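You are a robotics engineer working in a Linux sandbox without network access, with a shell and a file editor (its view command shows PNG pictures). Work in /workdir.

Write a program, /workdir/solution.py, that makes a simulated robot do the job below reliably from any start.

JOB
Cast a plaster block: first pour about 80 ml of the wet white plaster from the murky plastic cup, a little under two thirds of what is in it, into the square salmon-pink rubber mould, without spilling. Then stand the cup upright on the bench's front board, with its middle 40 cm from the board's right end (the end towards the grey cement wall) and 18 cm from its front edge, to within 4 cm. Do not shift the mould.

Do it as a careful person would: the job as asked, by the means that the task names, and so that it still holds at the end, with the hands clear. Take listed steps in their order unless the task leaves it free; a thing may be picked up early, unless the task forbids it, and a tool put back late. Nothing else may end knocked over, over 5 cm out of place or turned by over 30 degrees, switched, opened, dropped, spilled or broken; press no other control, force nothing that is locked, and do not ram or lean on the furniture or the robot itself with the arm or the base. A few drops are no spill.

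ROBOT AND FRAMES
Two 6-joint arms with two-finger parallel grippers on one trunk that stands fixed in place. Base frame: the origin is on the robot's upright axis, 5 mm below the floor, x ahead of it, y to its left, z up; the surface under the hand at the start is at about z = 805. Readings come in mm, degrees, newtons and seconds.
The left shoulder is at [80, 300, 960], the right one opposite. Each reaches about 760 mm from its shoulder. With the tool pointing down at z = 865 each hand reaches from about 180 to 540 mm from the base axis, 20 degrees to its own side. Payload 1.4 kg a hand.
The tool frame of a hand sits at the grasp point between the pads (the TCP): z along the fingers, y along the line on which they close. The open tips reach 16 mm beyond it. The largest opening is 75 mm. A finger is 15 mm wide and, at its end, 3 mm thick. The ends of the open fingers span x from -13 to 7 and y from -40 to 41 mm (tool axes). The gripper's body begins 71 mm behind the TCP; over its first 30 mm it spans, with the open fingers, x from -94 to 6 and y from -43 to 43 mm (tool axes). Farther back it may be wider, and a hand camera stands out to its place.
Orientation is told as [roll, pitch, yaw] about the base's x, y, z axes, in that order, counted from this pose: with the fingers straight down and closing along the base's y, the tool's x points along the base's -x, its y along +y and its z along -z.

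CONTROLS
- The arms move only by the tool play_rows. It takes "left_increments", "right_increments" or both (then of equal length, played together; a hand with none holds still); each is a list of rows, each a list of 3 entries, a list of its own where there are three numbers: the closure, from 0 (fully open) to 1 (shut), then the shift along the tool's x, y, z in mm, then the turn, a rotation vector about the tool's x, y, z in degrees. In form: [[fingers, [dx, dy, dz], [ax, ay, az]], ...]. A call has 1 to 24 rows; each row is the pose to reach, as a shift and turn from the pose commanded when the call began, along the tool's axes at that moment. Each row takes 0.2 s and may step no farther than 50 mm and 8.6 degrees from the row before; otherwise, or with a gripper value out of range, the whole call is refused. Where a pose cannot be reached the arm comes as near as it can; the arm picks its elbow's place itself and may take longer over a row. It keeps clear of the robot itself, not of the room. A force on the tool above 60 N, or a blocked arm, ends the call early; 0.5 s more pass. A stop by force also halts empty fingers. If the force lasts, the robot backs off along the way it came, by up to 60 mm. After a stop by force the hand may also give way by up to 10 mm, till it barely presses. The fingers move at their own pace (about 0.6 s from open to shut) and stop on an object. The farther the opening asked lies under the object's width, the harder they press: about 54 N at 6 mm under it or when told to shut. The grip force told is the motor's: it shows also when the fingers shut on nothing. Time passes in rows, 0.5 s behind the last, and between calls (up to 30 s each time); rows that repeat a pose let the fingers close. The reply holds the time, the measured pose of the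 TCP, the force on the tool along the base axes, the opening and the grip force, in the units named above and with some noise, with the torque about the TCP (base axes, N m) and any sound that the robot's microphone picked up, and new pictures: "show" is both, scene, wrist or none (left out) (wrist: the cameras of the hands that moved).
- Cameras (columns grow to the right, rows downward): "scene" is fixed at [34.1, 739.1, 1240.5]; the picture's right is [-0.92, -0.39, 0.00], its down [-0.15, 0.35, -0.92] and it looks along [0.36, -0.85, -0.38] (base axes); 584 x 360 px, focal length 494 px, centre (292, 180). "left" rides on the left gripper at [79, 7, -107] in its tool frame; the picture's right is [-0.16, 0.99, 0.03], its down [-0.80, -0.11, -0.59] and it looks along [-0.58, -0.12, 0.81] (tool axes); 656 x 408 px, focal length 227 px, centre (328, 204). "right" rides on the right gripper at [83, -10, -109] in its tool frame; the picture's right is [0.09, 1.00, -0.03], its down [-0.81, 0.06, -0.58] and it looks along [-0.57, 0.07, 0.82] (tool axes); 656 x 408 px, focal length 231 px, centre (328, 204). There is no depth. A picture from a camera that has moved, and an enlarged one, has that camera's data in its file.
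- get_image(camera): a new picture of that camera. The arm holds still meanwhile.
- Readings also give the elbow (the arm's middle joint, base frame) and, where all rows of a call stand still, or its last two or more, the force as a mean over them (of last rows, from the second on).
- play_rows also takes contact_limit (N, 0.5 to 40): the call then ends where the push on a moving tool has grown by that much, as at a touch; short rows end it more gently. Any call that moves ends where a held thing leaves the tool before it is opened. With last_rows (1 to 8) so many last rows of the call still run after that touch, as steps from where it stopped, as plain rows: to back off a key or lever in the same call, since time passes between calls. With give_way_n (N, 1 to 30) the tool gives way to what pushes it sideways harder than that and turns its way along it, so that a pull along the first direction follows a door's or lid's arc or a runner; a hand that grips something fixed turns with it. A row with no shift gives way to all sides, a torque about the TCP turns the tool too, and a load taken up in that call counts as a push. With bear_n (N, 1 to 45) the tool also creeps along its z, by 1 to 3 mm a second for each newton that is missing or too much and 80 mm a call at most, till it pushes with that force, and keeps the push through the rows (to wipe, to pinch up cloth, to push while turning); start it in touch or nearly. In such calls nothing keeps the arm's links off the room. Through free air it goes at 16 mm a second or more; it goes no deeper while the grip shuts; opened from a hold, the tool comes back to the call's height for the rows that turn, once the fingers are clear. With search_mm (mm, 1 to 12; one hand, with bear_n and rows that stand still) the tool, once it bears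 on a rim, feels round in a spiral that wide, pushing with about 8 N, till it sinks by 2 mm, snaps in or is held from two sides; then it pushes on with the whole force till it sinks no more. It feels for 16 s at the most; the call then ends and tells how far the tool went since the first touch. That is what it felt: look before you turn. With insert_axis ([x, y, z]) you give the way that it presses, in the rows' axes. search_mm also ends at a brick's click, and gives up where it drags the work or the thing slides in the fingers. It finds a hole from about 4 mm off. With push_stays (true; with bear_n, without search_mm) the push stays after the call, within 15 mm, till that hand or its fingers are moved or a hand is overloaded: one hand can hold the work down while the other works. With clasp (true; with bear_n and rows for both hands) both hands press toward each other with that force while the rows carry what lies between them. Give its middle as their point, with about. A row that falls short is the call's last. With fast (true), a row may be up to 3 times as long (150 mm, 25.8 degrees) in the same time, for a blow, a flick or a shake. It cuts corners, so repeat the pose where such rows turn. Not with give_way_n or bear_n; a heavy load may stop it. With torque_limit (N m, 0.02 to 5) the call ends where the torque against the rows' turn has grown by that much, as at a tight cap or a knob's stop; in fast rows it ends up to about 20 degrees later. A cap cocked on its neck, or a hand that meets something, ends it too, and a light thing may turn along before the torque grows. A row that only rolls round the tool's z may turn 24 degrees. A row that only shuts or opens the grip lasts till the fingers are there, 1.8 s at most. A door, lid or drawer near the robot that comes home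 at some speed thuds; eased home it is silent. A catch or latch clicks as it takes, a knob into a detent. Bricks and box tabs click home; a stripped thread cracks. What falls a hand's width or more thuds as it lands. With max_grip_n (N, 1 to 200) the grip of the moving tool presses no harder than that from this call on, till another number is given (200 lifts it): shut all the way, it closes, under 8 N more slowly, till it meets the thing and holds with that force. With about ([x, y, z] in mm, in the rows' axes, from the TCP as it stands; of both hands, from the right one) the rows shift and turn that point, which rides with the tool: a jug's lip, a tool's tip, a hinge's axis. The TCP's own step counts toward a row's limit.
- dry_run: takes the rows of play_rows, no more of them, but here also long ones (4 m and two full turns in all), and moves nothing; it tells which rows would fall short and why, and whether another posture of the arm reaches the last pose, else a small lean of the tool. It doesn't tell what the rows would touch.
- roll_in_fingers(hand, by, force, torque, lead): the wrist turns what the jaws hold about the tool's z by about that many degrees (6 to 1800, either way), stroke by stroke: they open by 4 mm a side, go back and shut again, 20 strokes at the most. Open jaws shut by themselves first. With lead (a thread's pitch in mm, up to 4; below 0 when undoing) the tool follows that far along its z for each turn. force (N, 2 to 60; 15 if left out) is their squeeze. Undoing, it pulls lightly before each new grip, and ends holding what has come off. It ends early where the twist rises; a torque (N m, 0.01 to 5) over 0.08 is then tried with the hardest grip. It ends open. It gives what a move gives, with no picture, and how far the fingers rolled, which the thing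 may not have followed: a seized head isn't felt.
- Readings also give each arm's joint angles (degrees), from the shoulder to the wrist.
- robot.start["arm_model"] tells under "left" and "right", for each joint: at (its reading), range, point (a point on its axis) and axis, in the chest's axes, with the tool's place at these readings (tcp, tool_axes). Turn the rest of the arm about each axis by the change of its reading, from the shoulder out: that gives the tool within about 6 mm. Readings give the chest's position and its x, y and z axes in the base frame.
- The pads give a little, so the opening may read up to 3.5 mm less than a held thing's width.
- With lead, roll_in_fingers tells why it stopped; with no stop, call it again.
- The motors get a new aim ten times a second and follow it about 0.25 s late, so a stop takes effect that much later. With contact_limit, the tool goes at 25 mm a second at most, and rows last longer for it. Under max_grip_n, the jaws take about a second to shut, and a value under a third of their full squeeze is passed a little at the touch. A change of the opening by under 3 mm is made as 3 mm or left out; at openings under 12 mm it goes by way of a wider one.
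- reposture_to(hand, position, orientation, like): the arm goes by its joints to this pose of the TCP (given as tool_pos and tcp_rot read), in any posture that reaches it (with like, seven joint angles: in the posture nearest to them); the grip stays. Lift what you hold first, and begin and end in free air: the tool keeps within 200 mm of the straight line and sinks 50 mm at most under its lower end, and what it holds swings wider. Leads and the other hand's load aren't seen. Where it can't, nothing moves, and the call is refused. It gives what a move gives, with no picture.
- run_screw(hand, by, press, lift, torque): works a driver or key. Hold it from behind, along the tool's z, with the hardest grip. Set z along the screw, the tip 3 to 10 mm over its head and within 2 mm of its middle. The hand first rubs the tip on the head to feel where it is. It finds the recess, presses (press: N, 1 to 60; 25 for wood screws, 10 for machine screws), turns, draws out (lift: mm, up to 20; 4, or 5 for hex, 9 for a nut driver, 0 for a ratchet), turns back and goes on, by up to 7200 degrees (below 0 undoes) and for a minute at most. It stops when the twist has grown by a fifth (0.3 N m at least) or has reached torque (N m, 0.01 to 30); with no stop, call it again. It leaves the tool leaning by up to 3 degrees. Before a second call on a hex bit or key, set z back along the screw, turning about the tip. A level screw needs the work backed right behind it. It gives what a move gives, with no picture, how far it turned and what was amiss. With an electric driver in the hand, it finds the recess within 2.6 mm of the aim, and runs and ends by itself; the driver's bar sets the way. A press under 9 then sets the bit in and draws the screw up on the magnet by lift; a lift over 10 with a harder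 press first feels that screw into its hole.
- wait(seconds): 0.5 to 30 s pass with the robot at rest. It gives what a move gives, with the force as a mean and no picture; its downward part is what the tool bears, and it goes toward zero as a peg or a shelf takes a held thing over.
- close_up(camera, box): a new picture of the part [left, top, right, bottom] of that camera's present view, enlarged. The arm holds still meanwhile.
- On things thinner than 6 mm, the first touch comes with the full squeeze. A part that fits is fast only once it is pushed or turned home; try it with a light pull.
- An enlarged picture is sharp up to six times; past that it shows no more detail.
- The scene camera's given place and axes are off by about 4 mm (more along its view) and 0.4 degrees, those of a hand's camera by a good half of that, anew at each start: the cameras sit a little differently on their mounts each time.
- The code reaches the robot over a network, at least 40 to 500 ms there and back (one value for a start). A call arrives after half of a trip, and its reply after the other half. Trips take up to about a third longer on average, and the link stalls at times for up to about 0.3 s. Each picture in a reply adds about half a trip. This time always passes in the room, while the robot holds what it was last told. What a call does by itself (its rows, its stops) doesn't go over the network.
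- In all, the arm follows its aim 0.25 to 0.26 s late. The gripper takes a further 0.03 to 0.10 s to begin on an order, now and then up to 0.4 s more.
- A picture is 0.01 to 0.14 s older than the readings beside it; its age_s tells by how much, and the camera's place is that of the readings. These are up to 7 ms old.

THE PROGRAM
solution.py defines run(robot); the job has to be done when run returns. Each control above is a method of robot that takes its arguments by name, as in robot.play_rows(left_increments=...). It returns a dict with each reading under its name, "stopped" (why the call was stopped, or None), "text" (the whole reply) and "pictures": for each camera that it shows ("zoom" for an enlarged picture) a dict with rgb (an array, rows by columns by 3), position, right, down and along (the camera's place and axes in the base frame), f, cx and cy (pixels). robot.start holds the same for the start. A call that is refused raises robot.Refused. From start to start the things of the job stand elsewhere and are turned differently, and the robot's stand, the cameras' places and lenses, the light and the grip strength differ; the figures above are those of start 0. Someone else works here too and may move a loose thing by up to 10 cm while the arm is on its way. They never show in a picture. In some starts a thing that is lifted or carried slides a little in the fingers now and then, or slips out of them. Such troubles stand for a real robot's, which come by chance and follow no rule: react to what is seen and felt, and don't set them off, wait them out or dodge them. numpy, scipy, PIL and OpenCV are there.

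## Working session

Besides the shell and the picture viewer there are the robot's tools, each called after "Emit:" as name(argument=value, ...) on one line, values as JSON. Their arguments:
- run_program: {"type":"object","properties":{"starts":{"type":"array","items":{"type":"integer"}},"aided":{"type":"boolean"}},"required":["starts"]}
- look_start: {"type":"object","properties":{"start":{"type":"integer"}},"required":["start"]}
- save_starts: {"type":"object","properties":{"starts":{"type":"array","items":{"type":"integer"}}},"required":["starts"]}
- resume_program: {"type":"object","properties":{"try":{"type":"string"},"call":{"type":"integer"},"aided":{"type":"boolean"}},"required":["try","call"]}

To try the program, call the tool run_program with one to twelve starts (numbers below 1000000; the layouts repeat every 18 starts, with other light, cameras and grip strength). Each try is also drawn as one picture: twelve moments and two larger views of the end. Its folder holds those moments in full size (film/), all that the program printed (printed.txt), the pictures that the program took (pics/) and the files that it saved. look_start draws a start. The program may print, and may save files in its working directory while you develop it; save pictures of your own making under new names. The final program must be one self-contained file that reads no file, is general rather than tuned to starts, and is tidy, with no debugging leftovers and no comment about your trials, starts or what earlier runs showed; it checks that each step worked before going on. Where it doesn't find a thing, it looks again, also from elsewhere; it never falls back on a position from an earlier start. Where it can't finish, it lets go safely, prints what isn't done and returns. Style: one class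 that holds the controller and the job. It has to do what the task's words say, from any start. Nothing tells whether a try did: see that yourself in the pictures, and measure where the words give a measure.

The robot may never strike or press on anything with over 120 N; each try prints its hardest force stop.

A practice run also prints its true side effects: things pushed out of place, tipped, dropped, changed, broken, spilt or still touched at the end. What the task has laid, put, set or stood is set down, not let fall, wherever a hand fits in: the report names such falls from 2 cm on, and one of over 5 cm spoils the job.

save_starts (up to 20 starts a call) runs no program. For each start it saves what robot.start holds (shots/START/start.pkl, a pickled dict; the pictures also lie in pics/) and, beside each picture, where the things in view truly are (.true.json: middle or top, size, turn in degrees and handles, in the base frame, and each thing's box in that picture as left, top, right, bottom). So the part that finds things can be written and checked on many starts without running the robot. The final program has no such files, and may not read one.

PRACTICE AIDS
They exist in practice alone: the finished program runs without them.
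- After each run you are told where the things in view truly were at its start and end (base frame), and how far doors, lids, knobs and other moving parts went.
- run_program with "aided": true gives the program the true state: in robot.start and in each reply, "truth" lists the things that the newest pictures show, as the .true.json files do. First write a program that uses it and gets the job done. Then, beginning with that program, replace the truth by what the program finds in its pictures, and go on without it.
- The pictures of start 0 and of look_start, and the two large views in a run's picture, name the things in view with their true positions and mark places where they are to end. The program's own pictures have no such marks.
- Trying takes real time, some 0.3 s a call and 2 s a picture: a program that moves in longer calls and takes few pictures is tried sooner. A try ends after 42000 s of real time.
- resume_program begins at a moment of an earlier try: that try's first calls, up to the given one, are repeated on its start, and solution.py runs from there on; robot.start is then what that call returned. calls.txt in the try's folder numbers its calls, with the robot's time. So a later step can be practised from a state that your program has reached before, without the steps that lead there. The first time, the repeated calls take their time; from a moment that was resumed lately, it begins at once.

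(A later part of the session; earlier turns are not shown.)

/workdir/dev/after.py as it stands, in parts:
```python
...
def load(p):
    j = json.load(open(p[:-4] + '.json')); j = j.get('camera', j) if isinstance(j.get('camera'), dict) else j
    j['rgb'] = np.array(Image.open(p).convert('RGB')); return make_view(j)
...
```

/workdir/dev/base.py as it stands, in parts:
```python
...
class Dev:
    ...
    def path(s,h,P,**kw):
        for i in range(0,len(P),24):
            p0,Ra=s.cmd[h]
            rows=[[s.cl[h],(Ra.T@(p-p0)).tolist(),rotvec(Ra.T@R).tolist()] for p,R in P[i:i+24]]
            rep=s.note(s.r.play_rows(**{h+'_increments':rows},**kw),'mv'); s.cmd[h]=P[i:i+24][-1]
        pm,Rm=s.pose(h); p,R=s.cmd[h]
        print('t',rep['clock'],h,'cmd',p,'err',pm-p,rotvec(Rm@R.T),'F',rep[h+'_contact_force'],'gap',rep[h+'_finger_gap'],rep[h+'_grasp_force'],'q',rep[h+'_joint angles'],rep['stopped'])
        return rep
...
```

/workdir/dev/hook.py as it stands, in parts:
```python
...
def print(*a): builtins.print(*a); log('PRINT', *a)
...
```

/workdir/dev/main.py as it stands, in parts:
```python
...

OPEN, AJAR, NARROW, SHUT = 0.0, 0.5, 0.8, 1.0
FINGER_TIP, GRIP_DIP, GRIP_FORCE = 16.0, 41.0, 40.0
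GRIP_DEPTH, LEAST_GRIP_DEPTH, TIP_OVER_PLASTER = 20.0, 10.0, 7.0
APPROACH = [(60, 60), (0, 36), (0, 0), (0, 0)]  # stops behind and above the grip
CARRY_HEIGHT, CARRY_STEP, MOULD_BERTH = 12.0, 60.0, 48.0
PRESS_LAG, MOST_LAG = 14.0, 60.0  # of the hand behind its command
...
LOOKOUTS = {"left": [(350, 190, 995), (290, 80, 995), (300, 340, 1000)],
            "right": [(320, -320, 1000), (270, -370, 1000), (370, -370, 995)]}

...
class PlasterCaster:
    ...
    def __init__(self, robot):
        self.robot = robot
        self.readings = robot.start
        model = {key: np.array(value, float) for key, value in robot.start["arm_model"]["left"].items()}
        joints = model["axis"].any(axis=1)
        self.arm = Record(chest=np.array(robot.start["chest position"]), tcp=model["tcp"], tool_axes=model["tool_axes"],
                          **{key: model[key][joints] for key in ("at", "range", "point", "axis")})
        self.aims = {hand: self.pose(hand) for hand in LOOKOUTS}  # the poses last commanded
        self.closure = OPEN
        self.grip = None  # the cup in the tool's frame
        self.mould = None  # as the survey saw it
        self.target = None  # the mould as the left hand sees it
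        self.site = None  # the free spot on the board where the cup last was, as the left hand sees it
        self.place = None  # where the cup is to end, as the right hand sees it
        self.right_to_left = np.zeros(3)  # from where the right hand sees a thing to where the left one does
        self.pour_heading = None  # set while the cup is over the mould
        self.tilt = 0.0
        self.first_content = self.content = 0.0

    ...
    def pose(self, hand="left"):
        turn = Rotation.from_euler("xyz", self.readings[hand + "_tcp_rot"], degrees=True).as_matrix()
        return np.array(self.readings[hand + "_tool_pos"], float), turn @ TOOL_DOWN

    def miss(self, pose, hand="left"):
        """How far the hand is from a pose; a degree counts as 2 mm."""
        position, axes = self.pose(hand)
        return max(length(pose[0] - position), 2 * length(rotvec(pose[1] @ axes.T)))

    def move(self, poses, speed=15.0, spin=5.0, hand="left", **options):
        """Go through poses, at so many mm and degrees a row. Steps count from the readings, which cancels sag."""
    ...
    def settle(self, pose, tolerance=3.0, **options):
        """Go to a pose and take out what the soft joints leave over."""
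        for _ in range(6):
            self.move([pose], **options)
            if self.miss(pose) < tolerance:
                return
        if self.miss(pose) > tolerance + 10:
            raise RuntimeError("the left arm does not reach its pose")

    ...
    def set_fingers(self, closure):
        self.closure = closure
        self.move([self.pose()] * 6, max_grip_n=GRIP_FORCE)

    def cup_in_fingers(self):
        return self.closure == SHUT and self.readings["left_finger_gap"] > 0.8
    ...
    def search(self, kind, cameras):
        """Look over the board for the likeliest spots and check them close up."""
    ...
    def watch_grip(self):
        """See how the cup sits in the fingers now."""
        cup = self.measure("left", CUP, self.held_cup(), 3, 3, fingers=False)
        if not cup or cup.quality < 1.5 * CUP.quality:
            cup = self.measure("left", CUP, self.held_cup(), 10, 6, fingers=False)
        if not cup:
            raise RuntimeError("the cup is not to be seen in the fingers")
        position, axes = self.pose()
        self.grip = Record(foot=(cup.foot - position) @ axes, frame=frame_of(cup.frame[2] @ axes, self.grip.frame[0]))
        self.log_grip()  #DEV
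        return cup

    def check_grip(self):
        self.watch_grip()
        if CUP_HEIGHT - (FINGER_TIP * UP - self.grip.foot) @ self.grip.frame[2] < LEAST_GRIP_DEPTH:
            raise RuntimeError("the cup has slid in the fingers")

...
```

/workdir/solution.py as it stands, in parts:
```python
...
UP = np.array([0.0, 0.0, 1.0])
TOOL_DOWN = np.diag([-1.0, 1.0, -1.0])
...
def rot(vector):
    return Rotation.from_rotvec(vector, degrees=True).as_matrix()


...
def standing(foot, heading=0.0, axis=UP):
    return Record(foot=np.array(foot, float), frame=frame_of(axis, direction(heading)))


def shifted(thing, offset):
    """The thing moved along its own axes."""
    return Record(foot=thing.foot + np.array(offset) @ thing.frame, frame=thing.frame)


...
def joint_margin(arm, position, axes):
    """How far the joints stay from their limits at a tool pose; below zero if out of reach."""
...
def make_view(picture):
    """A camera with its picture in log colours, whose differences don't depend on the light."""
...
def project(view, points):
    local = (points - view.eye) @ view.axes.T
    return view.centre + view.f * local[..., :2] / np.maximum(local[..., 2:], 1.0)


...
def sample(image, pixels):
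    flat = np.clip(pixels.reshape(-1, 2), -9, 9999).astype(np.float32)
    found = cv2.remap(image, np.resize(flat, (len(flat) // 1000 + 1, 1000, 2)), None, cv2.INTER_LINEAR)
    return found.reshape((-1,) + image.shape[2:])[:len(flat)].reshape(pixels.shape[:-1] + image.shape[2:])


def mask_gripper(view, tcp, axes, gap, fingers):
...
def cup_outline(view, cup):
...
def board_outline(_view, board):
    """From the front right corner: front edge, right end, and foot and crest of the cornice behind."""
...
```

View /workdir/dev/m025.png

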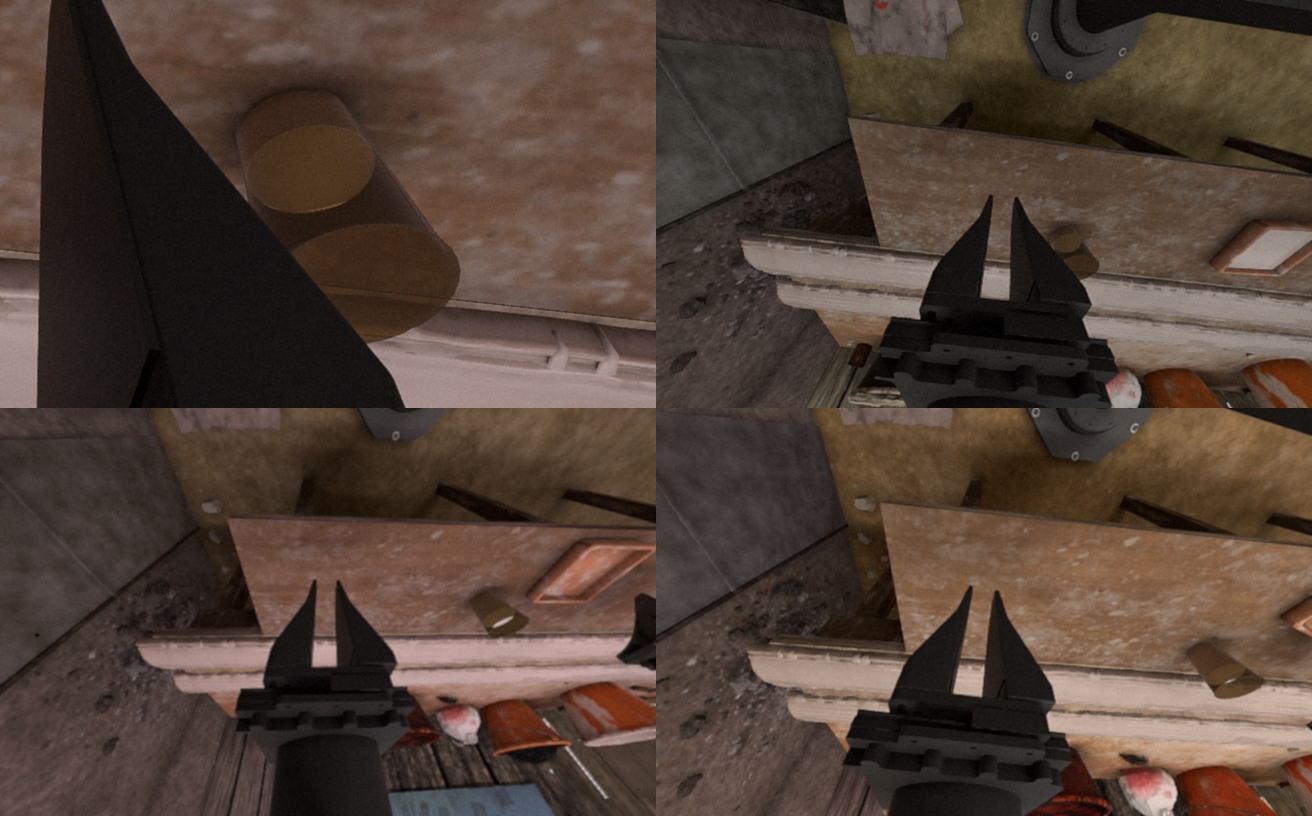

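```bash
cd /workdir && cat > dev/occl.py <<'EOF'
import sys, glob, pickle
import numpy as np
sys.path.insert(0, '/workdir'); sys.dont_write_bytecode = True
from solution import *
rng = np.random.default_rng(0)
cases = []
for r in sorted(glob.glob('runs/02[2-4]_*')):
    d = pickle.load(open(r + '/v_001.pkl', 'rb')); T = pickle.load(open(sorted(glob.glob(r + '/v_*.pkl'))[-1], 'rb'))['T']
    b = T['right of the front board']; k = [x for x in b if 'yaw' in x or 'turn' in x][0]; top = np.array(b.get('top') or b['centre'], float)
    g = top + rot(UP * b[k]) @ [-130.5, 40, 0]
    v = make_view(d['pic']); p = np.array(d['last']['right_tool_pos']); R = Rotation.from_euler('xyz', d['last']['right_tcp_rot'], degrees=True).as_matrix() @ TOOL_DOWN
    cases.append((standing(g, b[k] + 90), (v.eye - p) @ R, v.axes @ R, v))
s = pickle.load(open(sorted(glob.glob('shots/*/start.pkl'))[0], 'rb'))
m = {k: np.array(x, float) for k, x in s['arm_model']['right'].items()}; j = m['axis'].any(1)
arm = Record(chest=np.array(s['chest position']), tcp=m['tcp'], tool_axes=m['tool_axes'], **{k: m[k][j] for k in ('at', 'range', 'point', 'axis')})
for look, gap in [((320,-320,1000),15), ((320,-320,1000),4), ((350,-320,1000),4), ((350,-330,1000),4), ((370,-320,995),4), ((390,-320,995),4), ((370,-330,995),4), ((370,-320,995),15)]:
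    out = []
    for place, eye, axes, v in cases:
        for _ in range(6):
            R = rot(rng.normal(0, 2.3, 3)) @ TOOL_DOWN; p = np.array(look, float) - UP * 8
            v.eye, v.axes = p + R @ eye, axes @ R.T; v.free[:] = 1; mask_gripper(v, p, R, gap, True)
            vis = lambda pcs: sample(v.free, project(v, pcs)).min(1).mean()
            bo = board_outline(v, shifted(place, [-180, -400, 0]))
            out.append([vis(np.vstack([e[0] for e in cup_outline(v, place)]))] + [vis(e[0]) for e in bo[:3]])
    out = np.array(out)
    print(look, gap, 'margin %.0f' % joint_margin(arm, np.array(look, float), TOOL_DOWN), 'cup/front/end/cornice min', out.min(0).round(2), '5%', np.percentile(out, 5, axis=0).round(2), 'mean', out.mean(0).round(2))
EOF
python3 dev/occl.py; for r in runs/02[0-4]_*; do grep 'right board' $r/log.txt | sed 's/.*board q//' | awk '{printf "%s ", $1}'; echo -n "| "; done
```

```text
(320, -320, 1000) 15 margin 8 cup/front/end/cornice min [0.5  0.57 0.6  0.42] 5% [0.85 0.79 0.7  0.42] mean [0.98 0.91 0.92 0.54]
(320, -320, 1000) 4 margin 8 cup/front/end/cornice min [0.68 0.71 0.7  0.5 ] 5% [1.   0.79 0.8  0.5 ] mean [0.99 0.91 0.97 0.59]
(350, -320, 1000) 4 margin 6 cup/front/end/cornice min [1.  0.5 0.7 0.5] 5% [1.   0.64 0.8  0.5 ] mean [1.   0.85 0.97 0.62]
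(350, -330, 1000) 4 margin 6 cup/front/end/cornice min [1.   0.43 0.8  0.5 ] 5% [1.   0.64 0.8  0.5 ] mean [1.   0.84 0.97 0.63]
(370, -320, 995) 4 margin 6 cup/front/end/cornice min [1.  0.  0.7 0.5] 5% [1.   0.36 0.8  0.5 ] mean [1.   0.77 0.97 0.64]
(390, -320, 995) 4 margin 4 cup/front/end/cornice min [1.  0.  0.6 0.5] 5% [1.   0.14 0.7  0.58] mean [1.   0.68 0.95 0.68]
(370, -330, 995) 4 margin 6 cup/front/end/cornice min [1.  0.  0.7 0.5] 5% [1.   0.43 0.8  0.58] mean [1.   0.76 0.96 0.65]
(370, -320, 995) 15 margin 6 cup/front/end/cornice min [1.   0.07 0.6  0.42] 5% [1.   0.43 0.8  0.5 ] mean [1.   0.78 0.95 0.61]
1.83 | 2.11 | 2.00 | 1.94 | 1.87 | 1.91 | 2.06 | 2.17 | 1.87 | 1.63 | 1.95 | 1.88 | 1.83 | 1.99 | 2.00 | 1.76 | 1.93 | 1.99 | 1.70 | 1.89 | 1.83 | 1.59 | 1.82 | 1.99 | 1.91 | 1.64 | 1.58 | 1.76 | 1.92 | 2.06 | 1.92 | 2.12 | 1.83 | 1.55 | 1.86 | 1.83 | 1.68 | 1.87 | 1.90 | 1.89 | 1.87 | 1.72 | 1.64 | 1.69 | 1.76 | 1.82 | 1.72 | 1.62 | 1.89 | 2.08 | 1.77 | 1.79 | 
```

```bash
cd /workdir/dev && python3 - <<'EOF'
s = open('main.py').read()
for a, b in [("OPEN, AJAR, NARROW, SHUT = 0.0, 0.5, 0.8, 1.0", "OPEN, AJAR, NARROW, SHUT = 0.0, 0.5, 0.95, 1.0"), ('[(320, -320, 1000), (270', '[(330, -320, 1000), (270')]:
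    assert s.count(a) == 1; s = s.replace(a, b)
open('main.py', 'w').write(s)
EOF
cat main.py hook.py > ../solution.py
```

```text
(no output)
```

Emit:
run_program(starts=[112,116,115,110,119], aided=true)

```text
start 112: the program ran to its end; ended at 173 s after 194 calls; force stops 0; side effects: none; picture: runs/026_start112/film.png
truly, at the start (base frame, mm): murky plastic cup middle [424.0, -27.0, 852.0], turned 77.0 degrees; square block mould middle [478.0, 215.0, 823.0], turned -16.0 degrees; right of the front board top [409.0, -291.0, 809.0], turned -96.0 degrees; front cornice mould middle [678.0, 338.0, 825.0], turned -96.0 degrees; back cornice mould middle [837.0, 321.0, 825.0], turned -96.0 degrees
truly, at the end (base frame, mm): murky plastic cup middle [466.0, -168.0, 852.0], turned 73.0 degrees; square block mould middle [478.0, 215.0, 823.0], turned -16.0 degrees; right of the front board top [409.0, -291.0, 809.0], turned -96.0 degrees; front cornice mould middle [678.0, 338.0, 825.0], turned -96.0 degrees
Starting afresh: the cup has slid in the fingers.
Poured 79 ml; the cup stands at its place.

start 116: the program ran to its end; ended at 232 s after 264 calls; force stops 0; side effects: none; picture: runs/026_start116/film.png
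truly, at the start (base frame, mm): murky plastic cup middle [505.0, -52.0, 836.0], turned -128.0 degrees; square block mould middle [534.0, 203.0, 808.0], turned -106.0 degrees; right of the front board top [471.0, -277.0, 794.0], turned -94.0 degrees
truly, at the end (base frame, mm): murky plastic cup middle [533.0, -154.0, 836.0], turned -93.0 degrees; square block mould middle [534.0, 203.0, 808.0], turned -106.0 degrees; right of the front board top [471.0, -277.0, 794.0], turned -94.0 degrees
Starting afresh: the left arm does not follow.
Starting afresh: the cup has slid in the fingers.
Poured 78 ml; the cup stands at its place.

start 115: the program ran to its end; ended at 143 s after 160 calls; force stops 0; side effects: none; picture: runs/026_start115/film.png
truly, at the start (base frame, mm): murky plastic cup middle [415.0, -101.0, 838.0], turned -157.0 degrees; square block mould middle [464.0, 239.0, 809.0], turned -175.0 degrees; right of the front board top [462.0, -279.0, 795.0], turned -90.0 degrees
truly, at the end (base frame, mm): murky plastic cup middle [501.0, -155.0, 838.0], turned -143.0 degrees; square block mould middle [464.0, 239.0, 809.0], turned -175.0 degrees; right of the front board top [462.0, -279.0, 795.0], turned -90.0 degrees; front cornice mould middle [662.0, 376.0, 811.0], turned -90.0 degrees
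Poured 78 ml; the cup stands at its place.

start 110: the program ran to its end; ended at 147 s after 145 calls; force stops 0; side effects: none; picture: runs/026_start110/film.png
truly, at the start (base frame, mm): murky plastic cup middle [422.0, -48.0, 840.0], turned -61.0 degrees; square block mould middle [492.0, 201.0, 811.0], turned -101.0 degrees; right of the front board top [413.0, -250.0, 797.0], turned -96.0 degrees; front cornice mould middle [681.0, 379.0, 813.0], turned -96.0 degrees
truly, at the end (base frame, mm): murky plastic cup middle [474.0, -133.0, 840.0], turned -71.0 degrees; square block mould middle [492.0, 201.0, 811.0], turned -101.0 degrees; right of the front board top [413.0, -250.0, 797.0], turned -96.0 degrees; front cornice mould middle [681.0, 379.0, 813.0], turned -96.0 degrees
Poured 79 ml; the cup stands at its place.

start 119: the program ran to its end; ended at 122 s after 140 calls; force stops 0; side effects: none; picture: runs/026_start119/film.png
truly, at the start (base frame, mm): murky plastic cup middle [420.0, 118.0, 837.0], turned -7.0 degrees; square block mould middle [419.0, 274.0, 808.0], turned 67.0 degrees; right of the front board top [445.0, -224.0, 794.0], turned -85.0 degrees; front cornice mould middle [594.0, 444.0, 810.0], turned -85.0 degrees
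truly, at the end (base frame, mm): murky plastic cup middle [468.0, -107.0, 837.0], turned -19.0 degrees; square block mould middle [419.0, 274.0, 808.0], turned 67.0 degrees; right of the front board top [445.0, -224.0, 794.0], turned -85.0 degrees; front cornice mould middle [594.0, 444.0, 810.0], turned -85.0 degrees
Poured 77 ml; the cup stands at its place.
```

```bash
cd /workdir && python3 dev/res.py 026; L=runs/026_start116/log.txt; n=$(grep -n 'does not follow' $L | head -1 | cut -d: -f1); sed -n "$((n-32)),$((n+45))p" $L | grep -v '^  FIT' | cut -c1-250
```

```text
110 err +8 -9 t0 dm 0 q 2.08 0.91 1.17 1.46 1.40 NO  V 124 123 66 47 43 44 43 s 3.01 lag 4 4 4 z 7..14/-1 lead 28
112 err +4 -3 t0 dm 0 q 2.05 0.87 1.09 1.60 1.60 NO lc  V 124 123 123 125 68 43 43 43 s 2.55 lag 5 5 z 2..14/0 lead 28
115 err -1 -6 t0 dm 0 q 1.76 1.11 1.20 1.31 1.26 NO  V 124 123 60 44 48 47 s 2.31 lag 2 3 z 12..16/0 lead 30
116 err +13 -4 t0 dm 0 q 1.80 0.98 1.10 1.30 1.48 NO lc  V 124 125 124 125 123 127 69 44 47 46 s 2.34 lag 5 5 z 3..14/-1 lead 40
119 err -5 -16 t0 dm 0 q 1.87 0.97 1.20 1.29 1.28 NO  V 124 124 76 45 48 47 s 2.37 lag 7 7 z 7..13/0 lead 24
 view 12 left pick_up TRUE cup [505.0, -52.0, 836.0] t0 z794.0 mould [534.0, 203.0, 808.0]
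  LEVEL 12 123.77889821893038 score 3.24 level 59.0 tilt 0.0 range 10 175
mv 24 t 23.7 l pick_up>settle [479.7 -74.3 914.3] err [-1.2 -0.1 -2.5] [ 0.3  0.1 -0.4] lead [ 1.  -0.4 -2.3] [0.3 0.1 0. ] F [-4.6, 4.3, -0.1] gap 38.0 0.1 tilt 0.0
 view 13 left pick_up TRUE cup [505.0, -52.0, 836.0] t0 z794.0 mould [534.0, 203.0, 808.0]
  LEVEL 13 124.5888035661154 score 2.66 level 59.3 tilt 0.0 range 10 175
mv 27 t 26.3 l pick_up>settle [481.1 -77.4 885.1] err [ 1.4 -1.3  5.3] [-0.  -0.3 -0.1] lead [-0.4  0.9 -7.6] [0.3 0.4 0.1] F [0.8, -0.6, 1.6] gap 38.0 0.1 tilt 0.0
mv 28 t 27.1 l pick_up>settle [479.6 -76.  878.9] err [-0.1  0.1 -0.9] [ 0.1 -0.2 -0.1] lead [-0.3  0.7 -6.7] [0.2 0.6 0.2] F [0.3, -1.1, 2.6] gap 38.0 0.0 tilt 0.0
 view 14 left pick_up TRUE cup [505.0, -52.0, 836.0] t0 z794.0 mould [534.0, 203.0, 808.0]
mv 31 t 28.4 l pick_up>settle [477.3 -74.8 876.9] err [-0.6  0.8 -3.3] [0.1 0.3 0.1] lead [ 0.3 -0.1 -3.4] [0.1 0.3 0.1] F [-2.1, 1.2, 0.3] gap 38.0 0.1 tilt 0.0
mv 32 t 29.2 l pick_up>settle [477.3 -74.8 877. ] err [-0.6  0.8 -3.2] [0.2 0.2 0.1] lead [ 0.9 -0.9 -0.2] [-0.1  0.1  0. ] F [-1.7, 2.0, -0.6] gap 38.0 0.0 tilt 0.0
mv 33 t 30.0 l pick_up>settle [477.9 -75.5 878.5] err [ 0.   0.1 -1.7] [0.2 0.2 0.1] lead [ 0.8 -1.   1.5] [-0.2 -0.1 -0. ] F [-1.6, 2.8, -0.9] gap 38.0 0.0 tilt 0.0
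 view 15 left pick_up TRUE cup [505.0, -52.0, 836.0] t0 z794.0 mould [534.0, 203.0, 808.0]
mv 36 t 33.4 l pick_up>set_fingers [480.3 -75.9 880.8] err [ 2.4 -0.4  2.3] [-0.3 -0.6  0.2] lead [-1.6 -0.6 -0.8] [ 0.1  0.5 -0.3] F [-0.4, 1.0, 0.3] gap 7.2 41.0 tilt 0.0
mv 37 t 34.4 l pick_up>hover>settle [477.  -74.5 881.5] err [ -0.4   1.3 -10.9] [ 0.7  0.7 -0.1] lead [-1.1 -1.9 10. ] [-0.6 -0.3 -0.2] F [1.5, -2.3, -4.0] gap 7.2 40.3 tilt 0.0
mv 38 t 35.4 l pick_up>hover>settle [473.3 -72.8 882.3] err [ -4.1   3.  -10.1] [ 1.3  1.6 -0.1] lead [ 3.  -4.9 20.1] [-1.9 -1.8 -0.1] F [3.4, -1.4, -4.3] gap 7.2 41.0 tilt 0.0
mv 39 t 36.4 l pick_up>hover>settle [473.8 -73.7 887. ] err [-3.6  2.1 -5.4] [0.7 1.1 0.1] lead [ 6.7 -6.9 25.4] [-2.6 -3.  -0.2] F [3.9, -3.0, -3.2] gap 7.2 40.8 tilt 0.0
mv 40 t 37.3 l pick_up>hover>settle [475.4 -74.1 889.7] err [-2.   1.7 -2.7] [ 0.5  0.7 -0.2] lead [ 8.7 -8.6 28.1] [-3.1 -3.7 -0.1] F [1.0, -0.8, -4.1] gap 7.2 41.0 tilt 0.0
 view 16 left pick_up>check_grip>watch_grip TRUE cup [498.0, -44.0, 844.0] t1 z801.0 mould [534.0, 203.0, 808.0]
  GRIP tcp in cup [  3.1 -30.3  77.3] rot [-0.9  0.4  0. ] gap 7.2 t 37.3 pick_up>check_grip>watch_grip tilt 0
 view 17 scene pour>go_over_mould>carry>watch_mould>search TRUE cup [498.0, -44.0, 844.0] t1 z801.0 mould [534.0, 203.0, 808.0]
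 view 18 scene pour>go_over_mould>carry>watch_mould>search TRUE cup [498.0, -44.0, 844.0] t1 z801.0 mould [534.0, 203.0, 808.0]
mv 46 t 41.1 l pour>go_over_mould>carry>hover>settle [495.6 -42.2 914.1] err [  4.5 -11.8  21. ] [-2.8 -2.7 -0.8] lead [4.2 3.2 7.1] [-0.1 -1.2  0.8] F [1.4, -2.5, -0.5] gap 2.6 35.0 tilt 0.0
mv 47 t 42.4 l pour>go_over_mould>carry>hover>settle [495.4 -41.8 912.8] err [  4.3 -11.4  19.7] [-2.7 -2.5 -0.8] lead [ -0.1  14.7 -12.6] [2.6 1.3 1.5] F [0.0, -1.9, 1.2] gap 2.6 34.7 tilt 0.0
mv 48 t 43.6 l pour>go_over_mould>carry>hover>settle [495.6 -40.9 911.7] err [  4.5 -10.5  18.6] [-2.8 -2.3 -0.8] lead [ -4.7  25.2 -31.2] [5.4 3.6 2.3] F [-2.0, -1.9, 4.3] gap 2.6 34.9 tilt 0.0
SLACK 45.6 [-2.1 -3.9  2.1] [2.2, -0.8, -1.3] 
mv 50 t 45.6 l pour>go_over_mould>carry>hover>settle [493.5 -45.  912.7] err [  2.4 -14.6  19.6] [-3.4 -2.2 -1.4] lead [ 2.1  3.9 -2.1] [ 0.7 -0.   0.6] F [2.2, -0.8, -1.3] gap 2.3 34.6 tilt 0.0
PRINT Starting afresh: the left arm does not follow.
 view 19 left let_go>watch_grip TRUE cup [510.0, -24.0, 841.0] t15 z789.0 mould [534.0, 203.0, 808.0]
 view 20 left let_go>watch_grip TRUE cup [510.0, -24.0, 841.0] t15 z789.0 mould [534.0, 203.0, 808.0]
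  GRIP tcp in cup [  2.9 -38.6  96.8] rot [13.  -2.8  0.4] gap 2.3 t 45.6 let_go>watch_grip tilt 0
 view 21 left let_go>watch_grip TRUE cup [510.0, -24.0, 841.0] t15 z789.0 mould [534.0, 203.0, 808.0]
  GRIP tcp in cup [  3.3 -38.5  96.9] rot [13.  -2.3  0.4] gap 2.3 t 45.6 let_go>watch_grip tilt 0
mv 57 t 48.0 l let_go>lower [494.2 -44.1 912.3] err [0.6 1.  3.6] [-0.  -0.   0.1] lead [ 1.5  2.9 -5.7] [ 0.7 -0.   0.5] F [-1.5, 1.7, 1.7] gap 2.3 34.6 tilt 0.0
mv 58 t 48.8 l let_go>lower [493.6 -46.  912.1] err [ 0.  -0.9  3.8] [-0.2 -0.1 -0.2] lead [ 1.5  3.8 -9.5] [0.9 0.1 0.7] F [0.1, -0.5, 2.6] gap 2.3 34.4 tilt 0.0
mv 59 t 49.6 l let_go>lower [494.4 -46.8 910.9] err [ 0.8 -1.7  2.8] [-0.7 -0.5 -0.3] lead [  0.7   5.4 -12.3] [1.6 0.5 1. ] F [0.0, -0.5, 2.7] gap 2.3 34.5 tilt 0.0
mv 60 t 50.4 l let_go>lower [494.  -47.4 910.5] err [ 0.4 -2.2  3.7] [-0.8 -0.4 -0.1] lead [  0.3   7.6 -16. ] [2.3 0.9 1.1] F [-7.3, 4.5, 3.0] gap 2.3 34.1 tilt 0.0
 view 22 left let_go>lower TRUE cup [510.0, -26.0, 841.0] t13 z789.0 mould [534.0, 203.0, 808.0]
SLACK 51.5 [-1.  -1.6  0.6] [-3.8, 2.9, -1.4] 
mv 63 t 53.5 l let_go>withdraw>set_fingers [493.6 -48.2 910.9] err [ 0.6  0.8 -0.2] [ 0.  -0.   0.4] lead [ 0.4  0.8 -0.4] [ 0.2 -0.   0. ] F [1.3, -2.3, 1.5] gap 37.4 0.0 tilt 0.0
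mv 64 t 55.9 l let_go>withdraw [470.3 -31.2 967.8] err [ 0.5  1.  -8.1] [ 0.4  0.5 -0.2] lead [-0.1 -0.2  7.7] [-0.2 -0.5  0.2] F [1.6, 0.1, -1.6] gap 37.4 0.0 tilt 0.0
mv 65 t 58.7 l let_go>withdraw>go_to_lookout [ 348.4  188.9 1003.5] err [-1.6 -1.1  8.5] [ 0.5 -0.9 -0.7] lead [ 1.5  0.9 -0.8] [-0.2  0.4  0.7] F [-0.1, -0.7, 0.5] gap 75.1 0.0 tilt 0.0
mv 66 t 59.5 l sight_mould>find>go_to_lookout [350.7 190.9 997.6] err [0.7 0.9 2.6] [-0.   0.1  0.4] lead [ 0.8  0.  -3.4] [-0.2  0.3  0.3] F [-1.6, -0.6, -0.1] gap 75.1 0.2 tilt 0.0
 view 23 scene sight_mould>find>search TRUE cup [502.0, -33.0, 836.0] t0 z794.0 mould [534.0, 203.0, 808.0]
 view 24 left sight_mould>find>search TRUE cup [502.0, -33.0, 836.0] t0 z794.0 mould [534.0, 203.0, 808.0]
 view 25 right sight_mould>find>search TRUE cup [502.0, -33.0, 836.0] t0 z794.0 mould [534.0, 203.0, 808.0]
 view 26 scene sight_mould>find>search TRUE cup [502.0, -33.0, 836.0] t0 z794.0 mould [534.0, 203.0, 808.0]
mv 72 t 64.0 l sight_mould>settle [492.  199.1 928.4] err [-0.3 -2.8  2. ] [-0.9  0.1  0.1] lead [ 1.1  2.8 -5.3] [0.5 0.1 0.1] F [-3.6, -0.2, 1.0] gap 75.1 0.1 tilt 0.0
 view 27 left sight_mould TRUE cup [502.0, -33.0, 836.0] t0 z794.0 mould [534.0, 203.0, 808.0]
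mv 75 t 67.1 l pick_up>find>go_to_lookout [353.1 193.7 986.5] err [ 3.1  3.7 -8.5] [ 0.9  0.1 -0.2] lead [-2.  -0.9  3.2] [-0.4  0.  -0. ] F [2.4, 1.0, 0.5] gap 75.1 0.2 tilt 0.0
 view 28 scene pick_up>find>search TRUE cup [502.0, -33.0, 836.0] t0 z794.0 mould [534.0, 203.0, 808.0]
 view 29 left pick_up>find>search TRUE cup [502.0, -33.0, 836.0] t0 z794.0 mould [534.0, 203.0, 808.0]
 view 30 right pick_up>find>search TRUE cup [502.0, -33.0, 836.0] t0 z794.0 mould [534.0, 203.0, 808.0]
 view 31 scene pick_up>find>search TRUE cup [502.0, -33.0, 836.0] t0 z794.0 mould [534.0, 203.0, 808.0]
 view 32 right pick_up TRUE cup [502.0, -33.0, 836.0] t0 z794.0 mould [534.0, 203.0, 808.0]
mv 83 t 73.0 l pick_up>settle [437.7 -18.2 939.5] err [-0.8 -0.7  9. ] [-0.7 -0.2  0.1] lead [-1.2 -0.2 -5.9] [ 0.6  0.3 -0.4] F [1.0, -0.2, 1.9] gap 38.0 0.1 tilt 0.0
mv 84 t 73.8 l pick_up>settle [438.2 -17.7 930.3] err [-0.3 -0.2 -0.2] [-0.1  0.1 -0.1] lead [-0.9 -0.  -5.7] [ 0.7  0.3 -0.3] F [-0.5, 1.1, 2.2] gap 38.0 0.2 tilt 0.0
 view 33 left pick_up TRUE cup [502.0, -33.0, 836.0] t0 z794.0 mould [534.0, 203.0, 808.0]
  LEVEL 33 123.77889821893038 score 3.26 level 59.0 tilt 0.0 range 10 175
mv 87 t 76.6 l pick_up>settle [478.2 -53.6 913.7] err [-1.1  1.8 -3. ] [ 0.5  0.1 -0.2] lead [ 0.2 -1.8 -2.7] [ 0.1  0.2 -0.1] F [-4.6, 5.8, -1.1] gap 38.0 0.0 tilt 0.0
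 view 34 left pick_up TRUE cup [502.0, -33.0, 836.0] t0 z794.0 mould [534.0, 203.0, 808.0]
  LEVEL 34 124.5888035661154 score 2.66 level 59.3 tilt 0.0 range 10 175
mv 90 t 79.2 l pick_up>settle [479.5 -59.7 884.1] err [ 2.6 -0.8  4.5] [ 0.2 -0.2 -0.3] lead [-2.4 -1.  -7.2] [-0.   0.4  0.1] F [0.8, 0.3, 2.4] gap 38.0 0.1 tilt 0.0
mv 91 t 80.0 l pick_up>settle [476.6 -59.5 879.8] err [-0.3 -0.6  0.2] [-0.1  0.1  0.1] lead [-2.1 -0.4 -7.4] [0.  0.3 0.1] F [0.3, 0.0, 1.8] gap 38.0 0.0 tilt 0.0
```

```bash
cd /workdir && python3 - <<'EOF'
import glob, re
import numpy as np
rows = []
for r in sorted(glob.glob('runs/02[0-46]_*')):
    prev = None
    for l in open(r + '/log.txt'):
        if 'pick_up>set_fingers' in l:
            prev = None; g0 = float(re.search(r'gap (\S+)', l)[1])
        m = re.match(r'\s+GRIP tcp in cup \[(.*?)\] rot \[(.*?)\] gap (\S+) t (\S+) (\S+) tilt (\S+)', l)
        if m:
            z = float(m[1].split()[2]); g = float(m[3])
            if prev: rows.append((g - prev[1], z - prev[0], g, z, r[5:], m[5], m[6], prev[2]))
            else: rows.append((g - g0, z - 77.3, g, z, r[5:], m[5], m[6], '0'))
            prev = (z, g, m[6])
d = np.array([x[:4] for x in rows]); print(len(d))
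still = abs(d[:, 1]) < 2
print('no slide: gap change pct', np.percentile(d[still, 0], [0, 0.5, 2, 50, 98, 99.5, 100]).round(1), 'gap', np.percentile(d[still, 2], [0, 2, 50, 98, 100]))
for x in rows:
    if abs(x[1]) >= 2.5 or abs(x[0]) > 0.9: print('dgap %+.1f dz %+.1f gap %.1f z %.1f' % x[:4], *x[4:])
EOF
```

```text
894
no slide: gap change pct [-2.  -1.3 -0.8  0.   0.   0.   0.3] gap [2.3 4.7 6.8 9.  9.9]
dgap -1.1 dz +1.4 gap 6.8 z 76.8 020_start1 pour>check_grip>watch_grip 26 0
dgap -1.8 dz +1.3 gap 7.2 z 76.5 020_start7 pour>check_grip>watch_grip 26 0
dgap +0.0 dz +2.9 gap 6.6 z 80.2 020_start8 pick_up>check_grip>watch_grip 0 0
dgap -2.2 dz +3.6 gap 5.0 z 82.1 021_start23 pour>check_grip>watch_grip 26 0
dgap -1.7 dz +2.8 gap 5.8 z 78.8 021_start24 pour>check_grip>watch_grip 26 0
dgap -4.0 dz +17.0 gap 3.1 z 93.6 021_start25 pour>go_over_mould>carry>check_grip>watch_grip 0 0
dgap -1.7 dz -0.4 gap 6.5 z 76.9 021_start25 pick_up>check_grip>watch_grip 0 0
dgap -4.1 dz +17.9 gap 2.4 z 94.8 021_start25 pour>go_over_mould>carry>check_grip>watch_grip 0 0
dgap -1.7 dz +2.0 gap 6.1 z 79.3 021_start25 pick_up>check_grip>watch_grip 0 0
dgap -1.0 dz -0.9 gap 7.8 z 76.4 021_start25 pick_up>check_grip>watch_grip 0 0
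dgap -2.0 dz +1.9 gap 5.8 z 78.0 021_start25 pour>check_grip>watch_grip 26 0
dgap -1.4 dz -1.8 gap 6.1 z 75.5 021_start25 pick_up>check_grip>watch_grip 0 0
dgap -0.9 dz +1.3 gap 6.1 z 78.4 021_start26 pour>watch_grip 63 26
dgap +0.0 dz -3.1 gap 8.4 z 74.2 021_start27 pick_up>check_grip>watch_grip 0 0
dgap -1.1 dz +1.3 gap 7.3 z 75.2 021_start27 pour>check_grip>watch_grip 26 0
dgap -1.4 dz +8.4 gap 5.5 z 85.7 022_start31 pick_up>check_grip>watch_grip 0 0
dgap +0.0 dz -3.6 gap 7.4 z 73.7 022_start31 pick_up>check_grip>watch_grip 0 0
dgap +0.0 dz -2.8 gap 8.3 z 74.5 022_start33 pick_up>check_grip>watch_grip 0 0
dgap -0.9 dz +1.3 gap 8.7 z 76.1 022_start34 pour>go_over_mould>carry>check_grip>watch_grip 0 0
dgap -0.9 dz +0.0 gap 5.8 z 77.2 022_start4242 put_in_place>leave_mould>check_grip>watch_grip 0 26
dgap -0.9 dz +2.1 gap 6.1 z 78.5 022_start54321 pour>check_grip>watch_grip 26 0
dgap -1.0 dz +2.8 gap 6.8 z 78.8 022_start999999 put_in_place>carry>check_grip>watch_grip 0 0
dgap +0.0 dz -3.0 gap 7.6 z 74.3 023_start40 pick_up>check_grip>watch_grip 0 0
dgap -2.2 dz +2.3 gap 5.9 z 78.4 023_start48 pour>watch_grip 63 26
dgap -1.0 dz +0.5 gap 5.8 z 77.7 024_start46 put_in_place>leave_mould>check_grip>watch_grip 0 26
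dgap -3.4 dz +4.0 gap 5.2 z 80.2 024_start49 pour>go_over_mould>carry>check_grip>watch_grip 0 0
dgap +0.0 dz -3.0 gap 8.6 z 74.3 024_start51 pick_up>check_grip>watch_grip 0 0
dgap -1.1 dz +2.9 gap 5.9 z 79.3 024_start70 pour>watch_grip 63 26
dgap -1.3 dz +2.0 gap 6.5 z 79.3 024_start88 pick_up>check_grip>watch_grip 0 0
dgap -1.2 dz +0.1 gap 7.8 z 77.0 026_start110 pour>watch_grip 69 26
dgap -1.3 dz +1.2 gap 6.3 z 78.7 026_start110 put_in_place>carry>check_grip>watch_grip 0 0
dgap -2.7 dz +11.5 gap 4.9 z 86.9 026_start112 pour>go_over_mould>carry>check_grip>watch_grip 0 0
dgap -4.9 dz +19.5 gap 2.3 z 96.8 026_start116 let_go>watch_grip 0 0
dgap -2.1 dz +10.6 gap 4.6 z 87.5 026_start116 pour>go_over_mould>carry>check_grip>watch_grip 0 0
dgap -0.9 dz -0.1 gap 6.6 z 77.2 026_start119 pour>watch_grip 26 63
```

```bash
cd /workdir/dev && python3 - <<'EOF'
s = open('main.py').read()
def rep(a, b):
    global s
    assert s.count(a) == 1, a
    s = s.replace(a, b)
rep('''GRIP_DEPTH, LEAST_GRIP_DEPTH, TIP_OVER_PLASTER = 20.0, 10.0, 7.0
''', '''GRIP_DEPTH, LEAST_GRIP_DEPTH, TIP_OVER_PLASTER = 20.0, 10.0, 7.0
GAP_SLACK = 1.3  # fingers that close by more than this may have let the cup slide
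''')
rep('''        self.grip = None  # the cup in the tool's frame
''', '''        self.grip = None  # the cup in the tool's frame
        self.grip_gap = 0.0  # the fingers' opening when the grip was last known
''')
rep('''            self.move([pose], **options)
            if self.miss(pose) < tolerance:
''', '''            self.move([pose], **options)
            if self.closure == SHUT and self.readings["left_finger_gap"] < self.grip_gap - GAP_SLACK:
                self.check_grip()
            if self.miss(pose) < tolerance:
''')
rep('''        self.move([self.pose()] * 6, max_grip_n=GRIP_FORCE)
''', '''        self.move([self.pose()] * 6, max_grip_n=GRIP_FORCE)
        self.grip_gap = self.readings["left_finger_gap"]
''')
rep('''        """See how the cup sits in the fingers now."""
''', '''        """See how the cup sits in the fingers now."""
        self.grip_gap = self.readings["left_finger_gap"]
''')
open('main.py', 'w').write(s)
EOF
cat main.py hook.py > ../solution.py
```

```text
(no output)
```

Emit:
run_program(starts=[112,116,25,31,111,34], aided=true)

```text
start 112: the program ran to its end; ended at 222 s after 257 calls; force stops 0; side effects: none; picture: runs/027_start112/film.png
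truly, at the start (base frame, mm): murky plastic cup middle [424.0, -27.0, 852.0], turned 77.0 degrees; square block mould middle [478.0, 215.0, 823.0], turned -16.0 degrees; right of the front board top [409.0, -291.0, 809.0], turned -96.0 degrees; front cornice mould middle [678.0, 338.0, 825.0], turned -96.0 degrees; back cornice mould middle [837.0, 321.0, 825.0], turned -96.0 degrees
truly, at the end (base frame, mm): murky plastic cup middle [472.0, -164.0, 852.0], turned 69.0 degrees; square block mould middle [478.0, 215.0, 823.0], turned -16.0 degrees; right of the front board top [409.0, -291.0, 809.0], turned -96.0 degrees; front cornice mould middle [678.0, 338.0, 825.0], turned -96.0 degrees
Starting afresh: the cup has slid in the fingers.
Starting afresh: the cup has slid in the fingers.
Poured 80 ml; the cup stands at its place.

start 116: the program ran to its end; ended at 128 s after 137 calls; force stops 0; side effects: none; picture: runs/027_start116/film.png
truly, at the start (base frame, mm): murky plastic cup middle [505.0, -52.0, 836.0], turned -128.0 degrees; square block mould middle [534.0, 203.0, 808.0], turned -106.0 degrees; right of the front board top [471.0, -277.0, 794.0], turned -94.0 degrees
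truly, at the end (base frame, mm): murky plastic cup middle [529.0, -159.0, 836.0], turned -124.0 degrees; square block mould middle [534.0, 203.0, 808.0], turned -106.0 degrees; right of the front board top [471.0, -277.0, 794.0], turned -94.0 degrees
Poured 79 ml; the cup stands at its place.

start 25: the program ran to its end; ended at 228 s after 264 calls; force stops 0; side effects: none; picture: runs/027_start25/film.png
truly, at the start (base frame, mm): murky plastic cup middle [415.0, -101.0, 838.0], turned -157.0 degrees; square block mould middle [464.0, 239.0, 809.0], turned -175.0 degrees; right of the front board top [462.0, -279.0, 795.0], turned -90.0 degrees; front cornice mould middle [662.0, 376.0, 811.0], turned -90.0 degrees; back cornice mould middle [822.0, 376.0, 811.0], turned -90.0 degrees
truly, at the end (base frame, mm): murky plastic cup middle [504.0, -157.0, 838.0], turned -180.0 degrees; square block mould middle [464.0, 239.0, 809.0], turned -175.0 degrees; right of the front board top [462.0, -279.0, 795.0], turned -90.0 degrees; front cornice mould middle [662.0, 376.0, 811.0], turned -90.0 degrees
Starting afresh: the cup has slid in the fingers.
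Starting afresh: the cup is not to be seen at its place.
Poured 80 ml; the cup stands at its place.

start 31: the program ran to its end; ended at 191 s after 180 calls; force stops 0; side effects: none; picture: runs/027_start31/film.png
truly, at the start (base frame, mm): murky plastic cup middle [398.0, -75.0, 838.0], turned -30.0 degrees; square block mould middle [447.0, 176.0, 809.0], turned 26.0 degrees; right of the front board top [467.0, -247.0, 795.0], turned -84.0 degrees; front cornice mould middle [604.0, 423.0, 811.0], turned -84.0 degrees
truly, at the end (base frame, mm): murky plastic cup middle [496.0, -110.0, 838.0], turned -22.0 degrees; square block mould middle [447.0, 176.0, 809.0], turned 26.0 degrees; right of the front board top [467.0, -247.0, 795.0], turned -84.0 degrees; front cornice mould middle [604.0, 423.0, 811.0], turned -84.0 degrees
Starting afresh: the cup has slid in the fingers.
Poured 78 ml; the cup stands at its place.

start 111: the program ran to its end; ended at 120 s after 140 calls; force stops 0; side effects: none; picture: runs/027_start111/film.png
truly, at the start (base frame, mm): murky plastic cup middle [362.0, 24.0, 840.0], turned 12.0 degrees; square block mould middle [493.0, 315.0, 812.0], turned -96.0 degrees; right of the front board top [413.0, -226.0, 798.0], turned -93.0 degrees; front cornice mould middle [648.0, 417.0, 814.0], turned -93.0 degrees; back cornice mould middle [807.0, 409.0, 814.0], turned -93.0 degrees
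truly, at the end (base frame, mm): murky plastic cup middle [463.0, -100.0, 840.0], turned 7.0 degrees; square block mould middle [493.0, 315.0, 812.0], turned -96.0 degrees; right of the front board top [413.0, -226.0, 798.0], turned -93.0 degrees; front cornice mould middle [648.0, 417.0, 814.0], turned -93.0 degrees
Poured 78 ml; the cup stands at its place.

start 34: the program ran to its end; ended at 291 s after 356 calls; force stops 0; side effects: none; picture: runs/027_start34/film.png
truly, at the start (base frame, mm): murky plastic cup middle [428.0, 2.0, 844.0], turned -101.0 degrees; square block mould middle [446.0, 214.0, 816.0], turned 151.0 degrees; right of the front board top [464.0, -195.0, 802.0], turned -85.0 degrees; front cornice mould middle [606.0, 474.0, 818.0], turned -85.0 degrees; back cornice mould middle [766.0, 488.0, 818.0], turned -85.0 degrees
truly, at the end (base frame, mm): murky plastic cup middle [504.0, -66.0, 844.0], turned -158.0 degrees; square block mould middle [446.0, 214.0, 816.0], turned 151.0 degrees; right of the front board top [464.0, -195.0, 802.0], turned -85.0 degrees; front cornice mould middle [606.0, 474.0, 818.0], turned -85.0 degrees
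Starting afresh: the cup has slid in the fingers.
Starting afresh: the cup has slid in the fingers.
Starting afresh: the cup is not in the fingers.
Starting afresh: the cup is not in the fingers.
Poured 80 ml; the cup stands at its place.
```

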